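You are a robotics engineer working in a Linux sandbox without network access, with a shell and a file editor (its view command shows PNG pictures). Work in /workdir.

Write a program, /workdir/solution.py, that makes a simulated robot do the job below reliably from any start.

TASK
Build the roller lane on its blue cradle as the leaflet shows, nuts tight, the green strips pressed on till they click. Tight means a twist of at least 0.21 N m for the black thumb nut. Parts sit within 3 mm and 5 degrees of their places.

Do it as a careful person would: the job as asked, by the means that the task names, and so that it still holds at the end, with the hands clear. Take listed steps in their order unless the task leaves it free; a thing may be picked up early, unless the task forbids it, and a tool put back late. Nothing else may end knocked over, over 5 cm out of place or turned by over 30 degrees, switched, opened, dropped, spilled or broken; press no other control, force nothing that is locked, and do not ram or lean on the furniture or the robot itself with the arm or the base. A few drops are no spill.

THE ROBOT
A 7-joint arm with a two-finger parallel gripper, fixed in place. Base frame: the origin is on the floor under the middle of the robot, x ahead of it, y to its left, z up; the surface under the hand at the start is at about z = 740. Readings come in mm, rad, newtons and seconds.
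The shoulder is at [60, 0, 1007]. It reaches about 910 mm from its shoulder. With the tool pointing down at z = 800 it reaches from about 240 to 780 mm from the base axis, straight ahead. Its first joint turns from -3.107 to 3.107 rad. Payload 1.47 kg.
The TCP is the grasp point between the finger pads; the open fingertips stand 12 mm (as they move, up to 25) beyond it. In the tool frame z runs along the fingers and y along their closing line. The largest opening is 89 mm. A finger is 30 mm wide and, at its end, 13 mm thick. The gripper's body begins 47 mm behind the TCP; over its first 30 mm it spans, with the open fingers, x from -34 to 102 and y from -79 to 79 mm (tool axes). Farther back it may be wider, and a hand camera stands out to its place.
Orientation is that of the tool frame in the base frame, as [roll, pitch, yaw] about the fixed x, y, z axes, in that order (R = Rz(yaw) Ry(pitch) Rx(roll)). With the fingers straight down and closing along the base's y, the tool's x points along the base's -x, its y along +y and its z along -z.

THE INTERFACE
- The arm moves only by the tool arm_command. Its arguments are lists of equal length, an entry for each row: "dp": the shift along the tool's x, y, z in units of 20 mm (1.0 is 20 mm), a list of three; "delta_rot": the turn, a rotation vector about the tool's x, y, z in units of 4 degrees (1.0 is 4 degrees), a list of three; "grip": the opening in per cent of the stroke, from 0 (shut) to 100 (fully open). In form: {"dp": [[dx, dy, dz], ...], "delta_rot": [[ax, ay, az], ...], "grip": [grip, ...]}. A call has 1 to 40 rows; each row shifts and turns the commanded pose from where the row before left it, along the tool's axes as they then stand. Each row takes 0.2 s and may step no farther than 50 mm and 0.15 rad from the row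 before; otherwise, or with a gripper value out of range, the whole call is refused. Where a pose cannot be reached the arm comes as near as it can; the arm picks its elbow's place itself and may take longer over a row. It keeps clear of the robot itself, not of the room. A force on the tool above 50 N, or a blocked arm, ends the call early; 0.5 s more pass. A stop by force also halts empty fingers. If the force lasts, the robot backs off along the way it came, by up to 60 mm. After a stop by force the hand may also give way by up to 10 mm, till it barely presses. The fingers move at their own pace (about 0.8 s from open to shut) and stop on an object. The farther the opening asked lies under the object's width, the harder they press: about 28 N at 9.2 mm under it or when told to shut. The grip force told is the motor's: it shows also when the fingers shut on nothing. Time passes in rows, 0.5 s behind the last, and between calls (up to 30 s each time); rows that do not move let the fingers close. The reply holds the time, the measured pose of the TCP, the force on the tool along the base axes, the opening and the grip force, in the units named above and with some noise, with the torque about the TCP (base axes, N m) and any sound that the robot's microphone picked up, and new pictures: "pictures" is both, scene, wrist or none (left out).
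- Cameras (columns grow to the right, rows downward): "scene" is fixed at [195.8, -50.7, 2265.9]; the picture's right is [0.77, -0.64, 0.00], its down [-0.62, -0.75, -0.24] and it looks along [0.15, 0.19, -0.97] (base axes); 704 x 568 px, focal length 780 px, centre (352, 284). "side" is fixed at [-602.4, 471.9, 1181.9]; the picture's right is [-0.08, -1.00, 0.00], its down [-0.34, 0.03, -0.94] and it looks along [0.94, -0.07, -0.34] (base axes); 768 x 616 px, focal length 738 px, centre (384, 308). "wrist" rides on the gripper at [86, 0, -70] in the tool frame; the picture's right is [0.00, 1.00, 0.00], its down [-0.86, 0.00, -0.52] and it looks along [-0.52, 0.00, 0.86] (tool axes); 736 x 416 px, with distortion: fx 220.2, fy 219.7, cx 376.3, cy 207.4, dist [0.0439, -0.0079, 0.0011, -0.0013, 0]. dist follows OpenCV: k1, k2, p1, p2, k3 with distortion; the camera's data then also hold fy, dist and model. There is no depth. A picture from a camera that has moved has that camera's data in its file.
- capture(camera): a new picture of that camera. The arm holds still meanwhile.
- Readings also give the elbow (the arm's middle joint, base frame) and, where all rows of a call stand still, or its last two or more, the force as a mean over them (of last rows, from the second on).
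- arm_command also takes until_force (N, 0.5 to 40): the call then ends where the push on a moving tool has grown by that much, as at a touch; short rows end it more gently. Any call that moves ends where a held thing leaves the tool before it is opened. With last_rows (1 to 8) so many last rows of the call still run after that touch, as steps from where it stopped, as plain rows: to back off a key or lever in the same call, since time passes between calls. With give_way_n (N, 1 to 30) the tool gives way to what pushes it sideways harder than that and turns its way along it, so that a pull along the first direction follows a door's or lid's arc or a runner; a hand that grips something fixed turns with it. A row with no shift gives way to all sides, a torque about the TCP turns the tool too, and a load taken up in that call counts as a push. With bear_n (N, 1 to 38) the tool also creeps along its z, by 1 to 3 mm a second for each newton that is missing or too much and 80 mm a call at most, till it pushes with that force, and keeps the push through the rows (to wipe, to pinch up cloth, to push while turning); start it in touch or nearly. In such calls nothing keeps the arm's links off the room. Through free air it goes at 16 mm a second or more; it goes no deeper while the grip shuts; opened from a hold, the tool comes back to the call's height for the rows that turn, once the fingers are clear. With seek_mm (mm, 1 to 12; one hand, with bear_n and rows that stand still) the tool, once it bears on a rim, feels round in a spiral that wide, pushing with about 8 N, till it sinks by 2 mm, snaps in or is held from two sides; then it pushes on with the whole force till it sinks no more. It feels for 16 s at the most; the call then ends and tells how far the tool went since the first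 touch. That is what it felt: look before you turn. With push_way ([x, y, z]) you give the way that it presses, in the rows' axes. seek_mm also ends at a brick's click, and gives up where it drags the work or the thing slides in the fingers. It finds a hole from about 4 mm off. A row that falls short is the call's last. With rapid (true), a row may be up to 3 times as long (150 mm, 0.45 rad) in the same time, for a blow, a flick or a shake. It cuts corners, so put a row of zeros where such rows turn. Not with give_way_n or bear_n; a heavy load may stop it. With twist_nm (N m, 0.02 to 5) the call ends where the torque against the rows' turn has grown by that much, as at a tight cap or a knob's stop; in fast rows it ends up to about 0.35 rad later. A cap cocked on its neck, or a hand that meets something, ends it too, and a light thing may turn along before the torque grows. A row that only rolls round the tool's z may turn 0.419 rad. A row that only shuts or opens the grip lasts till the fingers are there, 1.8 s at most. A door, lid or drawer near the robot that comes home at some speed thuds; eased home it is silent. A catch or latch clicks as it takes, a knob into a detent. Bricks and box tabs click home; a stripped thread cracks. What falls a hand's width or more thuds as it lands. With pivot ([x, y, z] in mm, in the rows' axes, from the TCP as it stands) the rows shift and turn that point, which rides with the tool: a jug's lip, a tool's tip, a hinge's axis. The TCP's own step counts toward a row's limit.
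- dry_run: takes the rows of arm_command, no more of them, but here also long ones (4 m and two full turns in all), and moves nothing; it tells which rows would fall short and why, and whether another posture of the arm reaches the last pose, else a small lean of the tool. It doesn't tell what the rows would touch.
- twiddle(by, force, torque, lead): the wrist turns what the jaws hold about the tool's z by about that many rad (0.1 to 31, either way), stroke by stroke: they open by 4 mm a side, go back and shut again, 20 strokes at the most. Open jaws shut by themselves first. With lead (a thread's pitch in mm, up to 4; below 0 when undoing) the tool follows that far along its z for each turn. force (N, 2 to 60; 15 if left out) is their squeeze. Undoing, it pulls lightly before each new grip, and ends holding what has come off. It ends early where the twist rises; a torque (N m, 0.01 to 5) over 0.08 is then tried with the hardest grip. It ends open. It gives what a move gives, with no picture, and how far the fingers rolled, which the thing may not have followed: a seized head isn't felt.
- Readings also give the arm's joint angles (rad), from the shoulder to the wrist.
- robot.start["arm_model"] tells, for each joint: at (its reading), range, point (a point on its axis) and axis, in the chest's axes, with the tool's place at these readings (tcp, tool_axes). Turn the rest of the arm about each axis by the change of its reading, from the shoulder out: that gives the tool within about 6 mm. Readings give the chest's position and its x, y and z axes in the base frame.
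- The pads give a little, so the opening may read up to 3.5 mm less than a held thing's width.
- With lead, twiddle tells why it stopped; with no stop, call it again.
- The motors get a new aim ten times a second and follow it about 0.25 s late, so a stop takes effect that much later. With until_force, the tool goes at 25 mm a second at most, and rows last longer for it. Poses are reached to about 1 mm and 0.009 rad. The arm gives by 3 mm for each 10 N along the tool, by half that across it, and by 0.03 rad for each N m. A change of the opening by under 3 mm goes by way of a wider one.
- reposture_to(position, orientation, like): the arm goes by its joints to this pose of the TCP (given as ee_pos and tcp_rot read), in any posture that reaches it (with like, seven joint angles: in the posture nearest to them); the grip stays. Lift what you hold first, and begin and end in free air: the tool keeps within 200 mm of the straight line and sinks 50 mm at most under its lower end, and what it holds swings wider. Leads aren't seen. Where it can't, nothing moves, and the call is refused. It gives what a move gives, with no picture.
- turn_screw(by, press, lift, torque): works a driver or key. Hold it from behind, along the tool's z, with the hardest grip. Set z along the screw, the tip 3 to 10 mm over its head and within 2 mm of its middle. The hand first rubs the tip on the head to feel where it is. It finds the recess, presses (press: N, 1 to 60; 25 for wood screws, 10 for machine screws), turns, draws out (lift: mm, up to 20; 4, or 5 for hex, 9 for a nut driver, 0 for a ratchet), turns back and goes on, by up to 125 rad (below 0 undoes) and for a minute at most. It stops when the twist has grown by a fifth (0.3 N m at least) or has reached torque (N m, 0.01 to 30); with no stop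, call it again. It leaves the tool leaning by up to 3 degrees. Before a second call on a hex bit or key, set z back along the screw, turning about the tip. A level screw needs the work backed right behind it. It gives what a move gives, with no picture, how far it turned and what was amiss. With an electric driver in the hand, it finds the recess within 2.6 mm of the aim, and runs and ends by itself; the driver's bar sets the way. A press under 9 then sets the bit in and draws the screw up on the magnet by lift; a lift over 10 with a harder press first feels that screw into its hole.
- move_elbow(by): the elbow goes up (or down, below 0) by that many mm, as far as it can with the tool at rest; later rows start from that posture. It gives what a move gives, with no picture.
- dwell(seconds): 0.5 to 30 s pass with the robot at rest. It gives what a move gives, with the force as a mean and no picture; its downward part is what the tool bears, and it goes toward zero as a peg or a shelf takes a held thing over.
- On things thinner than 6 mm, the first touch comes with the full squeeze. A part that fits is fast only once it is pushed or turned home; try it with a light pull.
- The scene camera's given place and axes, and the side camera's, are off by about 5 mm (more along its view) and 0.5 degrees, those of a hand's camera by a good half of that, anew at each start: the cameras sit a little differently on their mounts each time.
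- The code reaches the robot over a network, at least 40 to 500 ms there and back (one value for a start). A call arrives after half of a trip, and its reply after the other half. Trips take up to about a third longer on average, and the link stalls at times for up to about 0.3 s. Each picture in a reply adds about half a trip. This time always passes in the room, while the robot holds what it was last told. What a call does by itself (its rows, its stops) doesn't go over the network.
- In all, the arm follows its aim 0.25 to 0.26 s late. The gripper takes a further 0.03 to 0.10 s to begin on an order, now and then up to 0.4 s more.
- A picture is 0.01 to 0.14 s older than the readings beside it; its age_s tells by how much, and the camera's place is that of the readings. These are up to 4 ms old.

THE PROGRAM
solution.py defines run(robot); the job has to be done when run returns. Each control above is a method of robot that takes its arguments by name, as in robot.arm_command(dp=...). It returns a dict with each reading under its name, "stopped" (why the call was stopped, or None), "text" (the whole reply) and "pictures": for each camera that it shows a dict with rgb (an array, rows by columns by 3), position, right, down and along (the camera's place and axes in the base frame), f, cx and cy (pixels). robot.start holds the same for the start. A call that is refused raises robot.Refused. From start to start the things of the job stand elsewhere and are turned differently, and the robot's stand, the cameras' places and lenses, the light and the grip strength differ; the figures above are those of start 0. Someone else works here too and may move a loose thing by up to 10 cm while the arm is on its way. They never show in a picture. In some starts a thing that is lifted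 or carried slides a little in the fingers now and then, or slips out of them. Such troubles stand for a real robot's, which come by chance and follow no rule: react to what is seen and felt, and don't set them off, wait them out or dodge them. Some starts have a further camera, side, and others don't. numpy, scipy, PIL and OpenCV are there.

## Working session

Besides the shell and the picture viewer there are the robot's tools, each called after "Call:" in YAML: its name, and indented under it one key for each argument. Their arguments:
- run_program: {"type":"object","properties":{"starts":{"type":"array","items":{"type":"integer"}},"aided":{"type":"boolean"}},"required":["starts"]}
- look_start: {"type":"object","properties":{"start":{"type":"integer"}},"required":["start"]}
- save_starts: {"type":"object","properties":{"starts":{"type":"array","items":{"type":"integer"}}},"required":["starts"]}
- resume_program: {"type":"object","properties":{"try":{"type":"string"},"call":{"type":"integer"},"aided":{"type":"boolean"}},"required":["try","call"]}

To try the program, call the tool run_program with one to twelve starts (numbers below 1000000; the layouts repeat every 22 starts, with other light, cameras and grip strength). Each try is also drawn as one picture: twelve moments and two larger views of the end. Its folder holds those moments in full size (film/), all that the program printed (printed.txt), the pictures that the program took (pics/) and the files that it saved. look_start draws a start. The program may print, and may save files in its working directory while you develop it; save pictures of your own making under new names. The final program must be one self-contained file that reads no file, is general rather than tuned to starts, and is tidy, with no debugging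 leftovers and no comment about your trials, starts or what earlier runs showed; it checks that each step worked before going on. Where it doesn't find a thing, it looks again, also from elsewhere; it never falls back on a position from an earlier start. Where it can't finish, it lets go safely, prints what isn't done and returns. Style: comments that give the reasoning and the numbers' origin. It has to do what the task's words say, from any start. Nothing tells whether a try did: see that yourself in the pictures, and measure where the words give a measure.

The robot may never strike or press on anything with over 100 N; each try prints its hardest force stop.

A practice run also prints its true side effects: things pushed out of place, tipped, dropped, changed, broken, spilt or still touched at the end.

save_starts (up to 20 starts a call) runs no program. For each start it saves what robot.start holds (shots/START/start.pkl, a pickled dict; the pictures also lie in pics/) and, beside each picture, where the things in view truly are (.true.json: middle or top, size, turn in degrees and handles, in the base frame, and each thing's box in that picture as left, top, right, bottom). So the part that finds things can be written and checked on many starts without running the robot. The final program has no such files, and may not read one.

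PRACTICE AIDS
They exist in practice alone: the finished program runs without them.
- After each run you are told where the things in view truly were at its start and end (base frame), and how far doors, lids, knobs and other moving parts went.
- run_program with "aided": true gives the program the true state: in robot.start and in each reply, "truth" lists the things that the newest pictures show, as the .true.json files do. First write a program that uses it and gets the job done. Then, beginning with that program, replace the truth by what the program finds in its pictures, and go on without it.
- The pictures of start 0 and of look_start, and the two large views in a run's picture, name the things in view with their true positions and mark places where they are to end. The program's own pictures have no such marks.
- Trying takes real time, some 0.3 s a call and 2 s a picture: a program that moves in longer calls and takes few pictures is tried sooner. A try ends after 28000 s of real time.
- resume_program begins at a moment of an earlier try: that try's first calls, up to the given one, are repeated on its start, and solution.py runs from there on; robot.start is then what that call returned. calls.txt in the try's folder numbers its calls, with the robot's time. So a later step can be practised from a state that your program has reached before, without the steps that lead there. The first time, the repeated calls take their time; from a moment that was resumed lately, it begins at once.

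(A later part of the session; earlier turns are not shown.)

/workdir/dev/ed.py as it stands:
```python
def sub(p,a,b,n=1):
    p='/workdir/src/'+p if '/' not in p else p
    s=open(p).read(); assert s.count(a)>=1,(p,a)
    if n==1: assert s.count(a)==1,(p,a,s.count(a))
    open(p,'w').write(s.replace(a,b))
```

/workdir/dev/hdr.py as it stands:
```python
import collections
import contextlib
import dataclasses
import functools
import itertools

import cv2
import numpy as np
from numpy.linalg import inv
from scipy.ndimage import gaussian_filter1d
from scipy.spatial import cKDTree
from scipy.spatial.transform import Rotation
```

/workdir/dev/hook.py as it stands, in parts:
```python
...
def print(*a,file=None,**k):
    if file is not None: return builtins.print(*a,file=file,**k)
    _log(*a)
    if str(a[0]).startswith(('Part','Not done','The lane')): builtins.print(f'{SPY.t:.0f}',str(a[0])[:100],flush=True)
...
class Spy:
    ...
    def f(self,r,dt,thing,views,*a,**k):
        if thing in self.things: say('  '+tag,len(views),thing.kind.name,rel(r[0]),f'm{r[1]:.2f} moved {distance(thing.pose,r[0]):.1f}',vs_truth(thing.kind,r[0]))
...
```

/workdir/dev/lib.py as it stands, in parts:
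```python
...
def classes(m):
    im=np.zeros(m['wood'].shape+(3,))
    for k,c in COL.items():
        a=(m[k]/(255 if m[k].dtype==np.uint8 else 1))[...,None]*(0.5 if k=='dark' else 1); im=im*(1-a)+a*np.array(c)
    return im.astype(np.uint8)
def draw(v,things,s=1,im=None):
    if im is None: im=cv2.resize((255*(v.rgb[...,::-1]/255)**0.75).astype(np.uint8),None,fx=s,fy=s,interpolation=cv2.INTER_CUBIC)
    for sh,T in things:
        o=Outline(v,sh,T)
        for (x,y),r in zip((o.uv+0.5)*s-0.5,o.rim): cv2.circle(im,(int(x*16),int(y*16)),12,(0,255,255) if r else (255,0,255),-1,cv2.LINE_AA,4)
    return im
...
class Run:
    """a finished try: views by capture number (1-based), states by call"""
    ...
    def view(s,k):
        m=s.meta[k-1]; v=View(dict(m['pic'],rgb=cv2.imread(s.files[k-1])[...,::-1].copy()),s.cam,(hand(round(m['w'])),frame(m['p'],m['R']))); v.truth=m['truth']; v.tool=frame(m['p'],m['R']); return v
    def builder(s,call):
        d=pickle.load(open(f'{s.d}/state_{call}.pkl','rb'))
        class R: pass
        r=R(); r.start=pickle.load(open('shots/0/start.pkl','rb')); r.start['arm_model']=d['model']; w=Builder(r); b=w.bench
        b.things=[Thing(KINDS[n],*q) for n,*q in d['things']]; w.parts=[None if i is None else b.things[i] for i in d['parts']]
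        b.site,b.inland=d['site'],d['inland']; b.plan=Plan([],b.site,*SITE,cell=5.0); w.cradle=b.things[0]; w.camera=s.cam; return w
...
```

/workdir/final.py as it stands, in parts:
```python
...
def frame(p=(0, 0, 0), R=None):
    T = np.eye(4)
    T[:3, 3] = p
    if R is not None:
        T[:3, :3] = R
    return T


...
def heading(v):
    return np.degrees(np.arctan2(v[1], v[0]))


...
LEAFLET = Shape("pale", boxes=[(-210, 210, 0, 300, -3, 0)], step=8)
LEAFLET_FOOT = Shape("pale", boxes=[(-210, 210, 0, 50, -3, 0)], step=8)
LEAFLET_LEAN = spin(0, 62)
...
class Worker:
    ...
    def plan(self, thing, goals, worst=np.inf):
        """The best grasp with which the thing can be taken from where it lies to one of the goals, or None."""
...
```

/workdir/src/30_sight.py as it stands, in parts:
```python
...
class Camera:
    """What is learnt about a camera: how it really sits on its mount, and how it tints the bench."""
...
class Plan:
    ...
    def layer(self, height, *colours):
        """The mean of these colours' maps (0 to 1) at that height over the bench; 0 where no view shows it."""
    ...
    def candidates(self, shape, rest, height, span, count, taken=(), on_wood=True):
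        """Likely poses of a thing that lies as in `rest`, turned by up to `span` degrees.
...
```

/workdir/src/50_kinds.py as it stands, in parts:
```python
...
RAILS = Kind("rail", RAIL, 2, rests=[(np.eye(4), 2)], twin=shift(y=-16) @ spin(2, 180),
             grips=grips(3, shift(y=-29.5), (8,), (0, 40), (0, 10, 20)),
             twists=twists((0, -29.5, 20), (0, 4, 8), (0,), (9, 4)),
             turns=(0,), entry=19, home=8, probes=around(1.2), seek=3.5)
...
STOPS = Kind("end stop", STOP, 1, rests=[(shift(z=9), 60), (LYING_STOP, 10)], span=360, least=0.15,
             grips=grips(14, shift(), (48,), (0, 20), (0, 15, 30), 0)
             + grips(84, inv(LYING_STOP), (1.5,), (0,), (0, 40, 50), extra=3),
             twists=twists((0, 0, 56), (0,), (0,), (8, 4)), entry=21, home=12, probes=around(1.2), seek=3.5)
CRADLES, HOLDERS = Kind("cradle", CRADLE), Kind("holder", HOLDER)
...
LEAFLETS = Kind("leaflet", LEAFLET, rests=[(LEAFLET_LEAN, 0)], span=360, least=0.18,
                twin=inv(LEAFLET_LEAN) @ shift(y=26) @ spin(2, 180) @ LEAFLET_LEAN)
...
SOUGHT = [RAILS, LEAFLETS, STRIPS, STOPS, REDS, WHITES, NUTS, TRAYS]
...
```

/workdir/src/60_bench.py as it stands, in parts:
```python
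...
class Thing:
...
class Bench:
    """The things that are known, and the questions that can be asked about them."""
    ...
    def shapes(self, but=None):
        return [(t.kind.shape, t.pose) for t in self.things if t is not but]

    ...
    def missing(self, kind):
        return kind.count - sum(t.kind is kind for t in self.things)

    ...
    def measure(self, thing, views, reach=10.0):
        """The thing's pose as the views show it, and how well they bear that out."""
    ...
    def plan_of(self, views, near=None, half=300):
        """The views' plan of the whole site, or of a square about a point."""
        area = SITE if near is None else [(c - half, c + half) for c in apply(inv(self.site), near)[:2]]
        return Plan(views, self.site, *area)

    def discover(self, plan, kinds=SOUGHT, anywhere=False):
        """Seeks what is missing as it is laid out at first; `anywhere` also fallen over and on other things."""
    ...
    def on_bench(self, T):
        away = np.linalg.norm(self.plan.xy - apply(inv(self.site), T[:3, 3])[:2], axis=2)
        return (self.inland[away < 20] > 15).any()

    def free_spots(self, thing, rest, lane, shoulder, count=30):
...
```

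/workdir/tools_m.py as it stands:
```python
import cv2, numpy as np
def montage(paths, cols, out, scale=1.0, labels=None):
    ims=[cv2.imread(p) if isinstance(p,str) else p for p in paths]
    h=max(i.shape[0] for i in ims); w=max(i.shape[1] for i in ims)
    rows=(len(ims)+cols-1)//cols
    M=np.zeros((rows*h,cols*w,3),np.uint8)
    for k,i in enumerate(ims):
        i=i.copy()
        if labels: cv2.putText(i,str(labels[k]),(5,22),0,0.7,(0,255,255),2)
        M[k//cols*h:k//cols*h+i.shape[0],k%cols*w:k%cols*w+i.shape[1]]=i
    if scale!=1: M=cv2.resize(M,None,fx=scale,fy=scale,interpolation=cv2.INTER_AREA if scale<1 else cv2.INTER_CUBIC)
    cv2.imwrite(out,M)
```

```bash
cd /workdir && export OMP_NUM_THREADS=1 OPENBLAS_NUM_THREADS=1 && python3 - <<'E'
exec(open('dev/ed.py').read())
sub('60_bench.py','''        return (self.inland[away < 20] > 15).any()
''','''        return self.inland.flat[away.argmin()] > 5
''')
E
cat > dev/n14.py <<'E'
exec(open('dev/lib.py').read())
for name in sys.argv[1:]:
    R=Run(name); call=min(int(f.split('_')[-1][:-4]) for f in glob.glob(R.d+'/state_*.pkl')); w=R.builder(call); b=w.bench
    mount=R.cam.mount; R.cam=Camera(); V=[R.view(k) for k in range(1,13)][1:]; R.cam.mount=mount
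    old=b.things; b.things=old[:1]; t0=time.time(); out=[]
    g0=Bench.guesses
    def g(s,kind,plan,anywhere):
        r=g0(s,kind,plan,anywhere); out.append(f"{kind.name.split()[0][:3]}{kind.name[-2:]} {r[kind.count-1][0] if len(r)>=kind.count else 0:.2f}/{r[kind.count][0] if len(r)>kind.count else 0:.2f}"); return r
    Bench.guesses=g; b.discover(b.plan_of(V)); Bench.guesses=g0
    d=max(min(np.linalg.norm(t.middle-o.middle) for t in b.things if t.kind is o.kind) for o in old if any(t.kind is o.kind for t in b.things))
    print(name[4:],f'{time.time()-t0:.0f}s',' '.join(out),[k.name for k in SOUGHT if b.missing(k)],f'{d:.0f}',flush=True)
E
(python3 dev/n14.py 019_start{1,2,3,4,7,8} > o1.txt 2>&1 &  python3 dev/n14.py 019_start{9,10,11,13,14,15} > o2.txt 2>&1; wait); cat o1.txt o2.txt
```

```text
start1 53s raiil 0.70/0.14 leaet 0.37/0.08 guiip 0.79/0.00 endop 0.44/0.00 reder 0.41/0.00 whier 0.47/0.17 thuut 0.57/0.08 traay 0.19/0.00 [] 1
start2 53s raiil 0.51/0.19 leaet 0.36/0.07 guiip 0.74/0.02 endop 0.50/0.00 reder 0.63/0.00 whier 0.44/0.12 thuut 0.52/0.12 traay 0.12/0.01 [] 2
start3 53s raiil 0.52/0.16 leaet 0.38/0.09 guiip 0.74/0.00 endop 0.39/0.00 reder 0.67/0.00 whier 0.38/0.20 thuut 0.61/0.14 traay 0.18/0.00 [] 9
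start4 57s raiil 0.80/0.19 leaet 0.39/0.06 guiip 0.56/0.00 endop 0.45/0.00 reder 0.79/0.00 whier 0.50/0.17 thuut 0.59/0.12 traay 0.14/0.00 [] 0
start7 55s raiil 0.83/0.17 leaet 0.37/0.10 guiip 0.75/0.00 endop 0.39/0.00 reder 0.49/0.00 whier 0.36/0.26 thuut 0.59/0.07 traay 0.27/0.00 [] 0
start8 58s raiil 0.76/0.15 leaet 0.39/0.07 guiip 0.68/0.04 endop 0.37/0.00 reder 0.54/0.00 whier 0.37/0.18 thuut 0.35/0.14 traay 0.11/0.00 [] 1
start9 53s raiil 0.77/0.08 leaet 0.39/0.07 guiip 0.63/0.04 endop 0.43/0.00 reder 0.42/0.00 whier 0.43/0.09 thuut 0.59/0.11 traay 0.13/0.01 [] 0
start10 55s raiil 0.81/0.15 leaet 0.36/0.06 guiip 0.77/0.00 endop 0.37/0.06 reder 0.46/0.00 whier 0.31/0.24 thuut 0.53/0.12 traay 0.21/0.01 [] 0
start11 51s raiil 0.81/0.15 leaet 0.39/0.09 guiip 0.80/0.00 endop 0.41/0.00 reder 0.76/0.00 whier 0.38/0.12 thuut 0.67/0.11 traay 0.18/0.01 [] 0
start13 55s raiil 0.35/0.13 leaet 0.21/0.04 guiip 0.63/0.04 endop 0.20/0.03 reder 0.67/0.00 whier 0.46/0.08 thuut 0.43/0.05 traay 0.19/0.00 [] 6
start14 57s raiil 0.78/0.17 leaet 0.40/0.09 guiip 0.55/0.00 endop 0.40/0.00 reder 0.49/0.00 whier 0.45/0.10 thuut 0.63/0.03 traay 0.17/0.00 [] 0
start15 59s raiil 0.48/0.20 leaet 0.41/0.06 guiip 0.61/0.00 endop 0.32/0.00 reder 0.47/0.04 whier 0.27/0.06 thuut 0.39/0.06 traay 0.14/0.01 ['white roller'] 2
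```

```bash
cd /workdir && export OMP_NUM_THREADS=1 OPENBLAS_NUM_THREADS=1 && cat > dev/n15.py <<'E'
exec(open('dev/lib.py').read())
R=Run('019_start13'); w=R.builder(28); b=w.bench
mount=R.cam.mount; R.cam=Camera(); V=[]
for k in range(1,13): V.append(R.view(k)); print(R.cam.tint,round(R.cam.level),end=' ')
R.cam.mount=mount
L=b.plan_of(V[1:]).layer(2,'wood','pale','red','green')
ims=[cv2.resize(np.uint8(255*np.clip(np.dstack([L[1]+.2*L[0],L[1]+L[3]+.3*L[0],L[1]+L[2]+.4*L[0]]),0,1))[::-1],None,fx=1.64,fy=1.64),V[3].rgb[...,::-1],classes(V[3].maps),draw(V[4],[(t.kind.shape,t.pose) for t in b.things if t.kind in (LEAFLETS,STOPS)])]
montage(ims,2,'t.png')
E
python3 dev/n15.py
```

```text
[ 0.32 -0.36] 95 [ 0.33 -0.38] 70 [ 0.33 -0.38] 74 [ 0.33 -0.39] 101 [ 0.32 -0.38] 94 [ 0.32 -0.38] 101 [ 0.32 -0.38] 96 [ 0.32 -0.38] 93 [ 0.32 -0.38] 92 [ 0.32 -0.38] 87 [ 0.32 -0.38] 86 [ 0.32 -0.38] 83 
```

View /workdir/t.png

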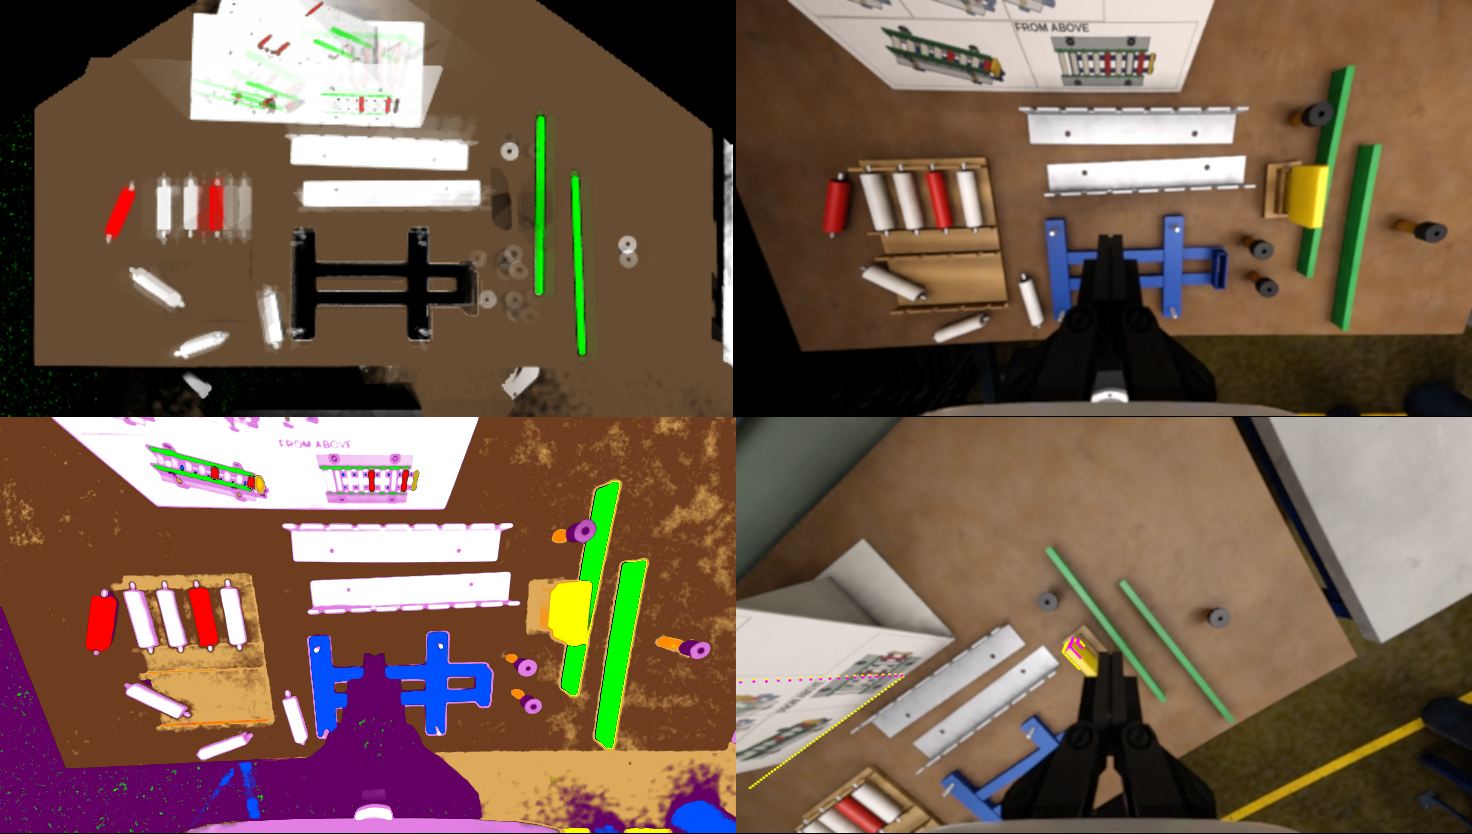

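```bash
cd /workdir && export OMP_NUM_THREADS=1 OPENBLAS_NUM_THREADS=1 && grep -h "leaflet \[" runs/019_*/log.txt | tr -s ' ' | tr '\n' '|'; cat > dev/n16.py <<'E'
exec(open('dev/lib.py').read())
def rel(b,T):
    D=inv(b.site)@T; return f"{D[:3,3].round(0)} y{heading(D[:3,0]):.0f} p{np.degrees(np.arcsin(np.clip(D[2,0],-1,1))):.0f} r{np.degrees(np.arcsin(np.clip(D[2,1],-1,1))):.0f}"
for name in sys.argv[1:]:
    R=Run(name); call=min(int(f.split('_')[-1][:-4]) for f in glob.glob(R.d+'/state_*.pkl')); w=R.builder(call); b=w.bench
    V=[R.view(k) for k in range(2,13)]
    print(name,{t['name'] for v in V for t in v.truth})
    b.things=[t for t in b.things if t.kind in (CRADLES,RAILS)]; plan=b.plan_of(V)
    for s,T in plan.candidates(LEAFLET_FOOT,LEAFLET_LEAN,0,360,3,b.shapes()[1:]):
        for S in (T,T@LEAFLETS.twin):
            P,a=b.measure(Thing(LEAFLETS,S),V); print(round(s,2),rel(b,S),'->',rel(b,P),round(a,2))
E
python3 dev/n16.py 019_start13 019_start9
```

```text
 leaflet [-36.6 304.6 5.4] y-6.9 p0.2 r59.9| leaflet [-52.8 275.2 6.6] y1.7 p0.1 r60.1| leaflet [116.7 303.4 6.2] y7.4 p0.1 r60.6| leaflet [-216.6 297.1 7.4] y-1.9 p-0.1 r61.5| leaflet [ 98.6 281.6 5.4] y0.3 p0.2 r60.3| leaflet [ 5.8 374. 8.7] y2.3 p0.0 r59.8| leaflet [121.3 333.8 7.3] y2.4 p0.0 r59.7| leaflet [ 3.1 297.3 6.5] y1.3 p0.1 r59.9| leaflet [ 9.8 306. 7.2] y-0.0 p0.1 r60.1| leaflet [ -0.3 317.6 6.1] y0.2 p0.1 r59.7| leaflet [ 78.6 314.7 6.7] y-6.9 p0.1 r60.1| leaflet [128.1 321. 7.3] y-4.4 p0.2 r59.8|019_start13 {'red brake roller', 'green guide strip', 'white roller', 'black thumb nut', 'yellow end stop', 'blue lane cradle', 'slotted rail'}
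0.41 [-315.  285.    0.] y-93 p0 r62 -> [-316.  290.    5.] y-93 p1 r60 0.22
0.41 [-289.  284.    0.] y87 p-0 r62 -> [-296.  293.   -6.] y89 p2 r64 0.1
0.4 [-201.  327.    0.] y177 p0 r62 -> [-202.  329.   -4.] y176 p-0 r63 0.06
0.4 [-202.  301.    0.] y-3 p-0 r62 -> [-217.  297.    7.] y-2 p-0 r61 0.54
0.34 [-339.  291.    0.] y-102 p0 r62 -> [-343.  298.    0.] y-100 p-0 r62 0.1
0.34 [-314.  286.    0.] y78 p-0 r62 -> [-312.  293.    0.] y76 p0 r62 0.04
019_start9 {'red brake roller', 'green guide strip', 'white roller', 'black thumb nut', 'yellow end stop', 'blue lane cradle', 'slotted rail'}
0.46 [123. 324.   0.] y-6 p0 r62 -> [128. 321.   7.] y-4 p0 r60 0.86
0.46 [126. 350.   0.] y174 p-0 r62 -> [131. 347.   3.] y174 p-0 r63 0.15
0.26 [-360.   54.    0.] y123 p-0 r62 -> [-354.   56.    9.] y125 p1 r60 0.19
0.26 [-382.   40.    0.] y-57 p0 r62 -> [-381.   41.    3.] y-57 p-2 r64 0.12
0.26 [303. 270.   0.] y-96 p-0 r62 -> [305. 275.   4.] y-96 p-1 r62 0.01
0.26 [329. 267.   0.] y84 p0 r62 -> [334. 269.   0.] y86 p-0 r62 0.13
```

```bash
cd /workdir && export OMP_NUM_THREADS=1 OPENBLAS_NUM_THREADS=1 && cat > dev/n16.py <<'E'
exec(open('dev/lib.py').read())
def rel(b,T):
    D=inv(b.site)@T; return f"{D[:3,3].round(0)} y{heading(D[:3,0]):.0f}"
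for name in sys.argv[1:]:
    R=Run(name); call=min(int(f.split('_')[-1][:-4]) for f in glob.glob(R.d+'/state_*.pkl')); w=R.builder(call); b=w.bench
    V=[R.view(k) for k in range(2,13)]
    b.things=[t for t in b.things if t.kind in (CRADLES,RAILS)]; plan=b.plan_of(V); o=[]
    for shape,h in ((LEAFLET_FOOT,0),(LEAFLET,0),(LEAFLET,60)):
        c=plan.candidates(shape,LEAFLET_LEAN,h,180,2,b.shapes()[1:]); o.append(' '.join(f'{s:.2f} {rel(b,T@frame(shape.middle))}' for s,T in c))
    print(name[9:],' | '.join(o),flush=True)
E
python3 dev/n16.py 019_start{13,9,2,10,15}
```

```text
13 0.41 [-301.  286.   21.] y87 0.40 [-202.  314.   21.] y177 | 0.40 [-99. 366. 132.] y-0 0.24 [ 72. 288. 132.] y-0 | 0.42 [-112.  354.  132.] y177 0.25 [-292.  192.  132.] y78
9 0.46 [125. 338.  21.] y174 0.26 [-371.   47.   21.] y123 | 0.49 [131. 394. 132.] y174 0.27 [259. 295. 132.] y84 | 0.43 [137. 375. 132.] y177 0.24 [259. 251. 132.] y81
2 0.41 [119. 352.  21.] y3 0.25 [329. 272.  21.] y96 | 0.43 [113. 408. 132.] y3 0.23 [ 41. 321. 132.] y177 | 0.41 [125. 387. 132.] y3 0.21 [-130.  266.  132.] y69
10 0.43 [-49. 289.  21.] y3 0.34 [-250.  297.   21.] y90 | 0.47 [-52. 348. 132.] y3 0.29 [-234.  356.  132.] y39 | 0.41 [-75. 336. 132.] y0 0.29 [146. 367. 132.] y174
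15 0.49 [  8. 391.  21.] y3 0.28 [-205.  310.   21.] y84 | 0.51 [  5. 450. 132.] y3 0.27 [-228.  357.  132.] y33 | 0.43 [-25. 420. 132.] y3 0.23 [ 38. 335. 132.] y6
```

```bash
cd /workdir && ls && wc -l src/*.py dev/hdr.py dev/hook.py && cat mk.sh && cat dev/hdr.py src/10_geom.py src/20_parts.py
```

```text
bak
cols.pkl
dev
final.py
lay.py
mk.sh
o1.txt
o2.txt
pics
runs
shots
solution.py
src
start0
t.png
tmp
tools_m.py
  156 src/10_geom.py
   43 src/20_parts.py
  319 src/30_sight.py
  190 src/40_arm.py
  107 src/50_kinds.py
  158 src/60_bench.py
  354 src/70_hand.py
  222 src/80_build.py
   13 dev/hdr.py
  109 dev/hook.py
 1671 total
#!/bin/sh
cat dev/hdr.py src/*.py > final.py
if [ "$1" = final ]; then cp final.py solution.py; else cat final.py dev/hook.py $1 > solution.py; fi
python3 -m pyflakes final.py 2>/dev/null; python3 -c "import solution"
import collections
import contextlib
import dataclasses
import functools
import itertools

import cv2
import numpy as np
from numpy.linalg import inv
from scipy.ndimage import gaussian_filter1d
from scipy.spatial import cKDTree
from scipy.spatial.transform import Rotation

# ---------------------------------------------------------------- geometry
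# Lengths are in mm, and a pose is a 4 x 4 matrix in the base frame unless said otherwise.

UP = np.array([0.0, 0.0, 1.0])
BENCH = 740.0                       # height of the bench top, from the task


def frame(p=(0, 0, 0), R=None):
    T = np.eye(4)
    T[:3, 3] = p
    if R is not None:
        T[:3, :3] = R
    return T


def spin(axis, degrees):
    """A turn about the x, y or z axis (0, 1, 2)."""
    return frame(R=Rotation.from_rotvec(np.eye(3)[axis] * np.radians(degrees)).as_matrix())


def shift(x=0.0, y=0.0, z=0.0):
    return frame((x, y, z))


def lifted(T, dz):
    return shift(z=dz) @ T


def apply(T, points):
    return np.asarray(points, float) @ T[:3, :3].T + T[:3, 3]


def unit(v):
    v = np.asarray(v, float)
    return v / np.maximum(np.linalg.norm(v, axis=-1, keepdims=True), 1e-9)


def nudged(T, d):
    """T shifted by d[:3] and turned by d[3:] (rad), both in its own axes."""
    return T @ frame(d[:3], Rotation.from_rotvec(d[3:]).as_matrix())


def heading(v):
    return np.degrees(np.arctan2(v[1], v[0]))


def distance(A, B):
    return np.linalg.norm(A[:3, 3] - B[:3, 3])


def angle_between(A, B):
    return np.degrees(Rotation.from_matrix(A[:3, :3].T @ B[:3, :3]).magnitude())


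def ramp(x, lo, hi):
    return np.clip((x - lo) / (hi - lo), 0, 1)


class Shape:
    """A thing made of boxes and cylinders, with points sampled along its edges.

    A box is (x0, x1, y0, y1, z0, z1), a cylinder (axis, centre, radius, from, to) and a hole the
    rim (centre, radius) in a face that looks up.  The first `painted` solids, boxes before
    cylinders, have the thing's colour; only their outline is sought by colour.  A thing of two
    colours has a second coat: the same solids, with the others painted."""

    def __init__(self, colour=None, boxes=(), cylinders=(), holes=(), painted=None, step=4.0, coat=None):
        self.colour, self.step, self.coats = colour, step, [self, coat] if coat else [self]
        self.boxes = [np.array(b, float).reshape(3, 2) for b in boxes]
        self.cylinders = [(a, np.array(c, float), r, lo, hi) for a, c, r, lo, hi in cylinders]
        count = len(self.boxes) + len(self.cylinders)
        self.painted = np.arange(count + 1) < (count if painted is None else painted)
        self.painted[-1] = True                       # holes carry the index -1
        self.planes, self.corners, rows, flanks = [], [], [], []
        eye = np.eye(3)
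        # An edge row holds a point, its tangent, the normals of its two faces and its solid.
        for k, b in enumerate(self.boxes):
            self.planes.append((np.vstack([-eye, eye]), np.r_[-b[:, 0], b[:, 1]]))
            self.corners.append(np.array(list(itertools.product(*b))))
            for a, i, j in itertools.product(range(3), (0, 1), (0, 1)):
                u, v = (a + 1) % 3, (a + 2) % 3
                rest = np.r_[eye[a], eye[u] * (2 * i - 1), eye[v] * (2 * j - 1), k]
                corner = eye[u] * b[u, i] + eye[v] * b[v, j]
                rows += [np.concatenate([corner + eye[a] * s, rest]) for s in self._along(*b[a])]
        for k, (a, c, r, lo, hi) in enumerate(self.cylinders, len(self.boxes)):
            ring = self._ring(a, 16)
            self.planes.append((np.vstack([ring, -eye[a], eye[a]]), np.r_[ring @ c + 0.98 * r, -lo, hi]))
            self.corners.append(np.vstack([c + r * ring + eye[a] * s for s in (lo, hi)]))
            flanks += [c + r * ring[::2] + eye[a] * s for s in self._along(lo, hi)]
            for n, (s, sign) in itertools.product(self._ring(a, 32 if r > 6 else 12), ((lo, -1), (hi, 1))):
                rows.append(np.r_[c + r * n + eye[a] * s, np.cross(eye[a], n), n, sign * eye[a], k])
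        for c, r in holes:
            rows += [np.r_[c + r * n, np.cross(UP, n), -n, UP, -1] for n in self._ring(2, 16)]
        rows = np.array(rows)
        # An edge that lies in or on another solid of the thing is only a seam.
        seam = np.zeros(len(rows), bool)
        for k, (n, d) in enumerate(self.planes):
            seam |= (rows[:, :3] @ n.T <= d + 0.05).all(1) & (rows[:, 12] != k) & (rows[:, 12] >= 0)
        self.edges = rows[~seam]
        self.hull = np.vstack(self.corners)
        self.skin = np.vstack([self.edges[:, :3], self.hull] + flanks)
        self.lo, self.hi = self.hull.min(0), self.hull.max(0)
        self.middle, self.radius = (self.lo + self.hi) / 2, np.linalg.norm(self.hi - self.lo) / 2

    def _along(self, lo, hi):
        n = int((hi - lo) / self.step + 0.37)
        return lo + (np.arange(n) + 0.5) * (hi - lo) / max(n, 1)

    @staticmethod
    def _ring(axis, n):
        t = (np.arange(n) + 0.5) * 2 * np.pi / n
        return np.roll(np.c_[np.zeros(n), np.cos(t), np.sin(t)], axis, axis=1)

    def gap(self, points, most):
        """About how far the nearest of the points is from the thing (below 0: inside), up to `most`."""
        points = points[((points > self.lo - most) & (points < self.hi + most)).all(1)]
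        return min((points @ n.T - d).max(1).min(initial=most) for n, d in self.planes) if len(points) else most

    def hides(self, eye, points, margin=0.0):
        """Which points the thing hides from the eye (all in the thing's frame)."""
        hidden = np.zeros(len(points), bool)
        ray = points - eye
        reach = 1 - 0.3 / np.linalg.norm(ray, axis=1)
        for n, d in self.planes:
            speed = ray @ n.T
            speed[np.abs(speed) < 1e-9] = 1e-9
            t = (d + margin - 0.02 - n @ eye) / speed
            enter = np.where(speed < 0, t, 0.0).max(1)
            leave = np.where(speed > 0, t, 1.0).min(1)
            hidden |= enter < np.minimum(leave, reach)
        return hidden

    def seen_edges(self, eye):
        """Edge points in sight of the eye: place, tangent, way out, and whether on the painted outline."""
        e = self.edges
        to_eye = eye - e[:, :3]
        a, b = (e[:, 6:9] * to_eye).sum(1) > 0, (e[:, 9:12] * to_eye).sum(1) > 0
        rows = [np.c_[e[:, :6], e[:, 6:9] + e[:, 9:12], (a ^ b) & self.painted[e[:, 12].astype(int)]][a | b]]
        for k, (axis, c, r, lo, hi) in enumerate(self.cylinders, len(self.boxes)):
            t = np.eye(3)[axis]
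            w = (eye - c) * (1 - t)
            cos = r / max(np.linalg.norm(w), r)
            for side in (-1, 1):
                n = cos * unit(w) + side * np.sqrt(1 - cos * cos) * np.cross(t, unit(w))
                rows += [np.concatenate([c + r * n + t * s, t, n, [self.painted[k]]]) for s in self._along(lo, hi)]
        e = np.vstack(rows)
        e = e[~self.hides(eye, e[:, :3])]
        return e[:, :3], e[:, 3:6], e[:, 6:9], e[:, 9] > 0


def gap(a, A, b, B, most=20.0):
    """The room between shape a at pose A and shape b at pose B, up to `most`."""
    D = inv(B) @ A
    if np.linalg.norm(apply(D, a.middle) - b.middle) > a.radius + b.radius + most:
        return most
    return min(b.gap(apply(D, a.skin), most), a.gap(apply(inv(D), b.skin), most))


# ---------------------------------------------------------------- the kit
# All sizes were measured in close pictures of the hand camera.

def mirrored(boxes):
    """The boxes together with their mirror images across y = 0."""
    return list(boxes) + [(x0, x1, -y1, -y0, z0, z1) for x0, x1, y0, y1, z0, z1 in boxes]


# The cradle's frame lies on the bench midway between the four studs, with x toward the pocket.
STUDS = [(-100, -79), (100, 79), (100, -79), (-100, 79)]
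CRADLE = Shape("blue",
               boxes=[(-116, -84, -96, 96, 0, 16), (84, 116, -96, 96, 0, 16),
                      (170.7, 186.5, -33.4, 33.4, 7.5, 28.5)]
               + mirrored([(-84, 84, 14, 36, 0, 14), (116, 190, 14, 36, 0, 7.5)]),
               cylinders=[(2, (x, y, 0), 4, 16, 35) for x, y in STUDS], painted=7)

# A rail's frame lies under its flange, midway between the two holes.
SLOTS = np.arange(-140, 141, 40)
TEETH = np.r_[-160, (SLOTS[:, None] + (-3.5, 3.5)).ravel(), 160].reshape(-1, 2)
RAIL = Shape("pale",
             boxes=[(-160, 160, -31, 15, 0, 3), (-160, 160, -31, -28, 0, 18)]
             + [(x0, x1, -31, -28, 18, 34) for x0, x1 in TEETH],
             holes=[((x, 0, 3), 4.6) for x in (-100, 100)])

ROLLER = [(0, (0, 0, 0), r, -half, half) for r, half in ((11, 43), (4.6, 47), (3, 56))]   # body, hub, axle
WHITE_ROLLER = Shape("pale", cylinders=ROLLER, painted=1, step=3)
RED_ROLLER = Shape("red", cylinders=ROLLER, painted=1, step=3)
NUT_HEAD, NUT_STEM = (2, (0, 0, 0), 15, 30, 44), (2, (0, 0, 0), 9.5, 0, 30)
NUT = Shape("dark", cylinders=[NUT_HEAD, NUT_STEM], painted=1, step=3,
            coat=Shape("brass", cylinders=[NUT_STEM, NUT_HEAD], painted=1, step=3))
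STRIP = Shape("green", boxes=[(-160, 160, -5, 5, 0, 22)])
# The stop is a plate of 84 x 14 x 42 on a tongue.  Its rounded edges take 0.7 mm off its outline.
STOP = Shape("yellow", boxes=[(-41.3, 41.3, -6.3, 6.3, 24, 65.3), (-30, 30, -5, 5, 0, 24)])

# Things that are only to be kept clear of.
HOLDER = Shape(boxes=[(-45, 45, -25, 25, -9, 0), (-38, 38, -11, 11, 0, 15)])      # in the stop's frame
TRAY = Shape("tan", boxes=[(-95, 95, -135, 135, 0, 9)]
             + mirrored([(-95, 95, y - 2, y + 2, 9, 26.6) for y in (22, 122)]))
LEAFLET = Shape("pale", boxes=[(-210, 210, 0, 300, -3, 0)], step=8)
LEAFLET_FOOT = Shape("pale", boxes=[(-210, 210, 0, 50, -3, 0)], step=8)
LEAFLET_LEAN = spin(0, 62)
```

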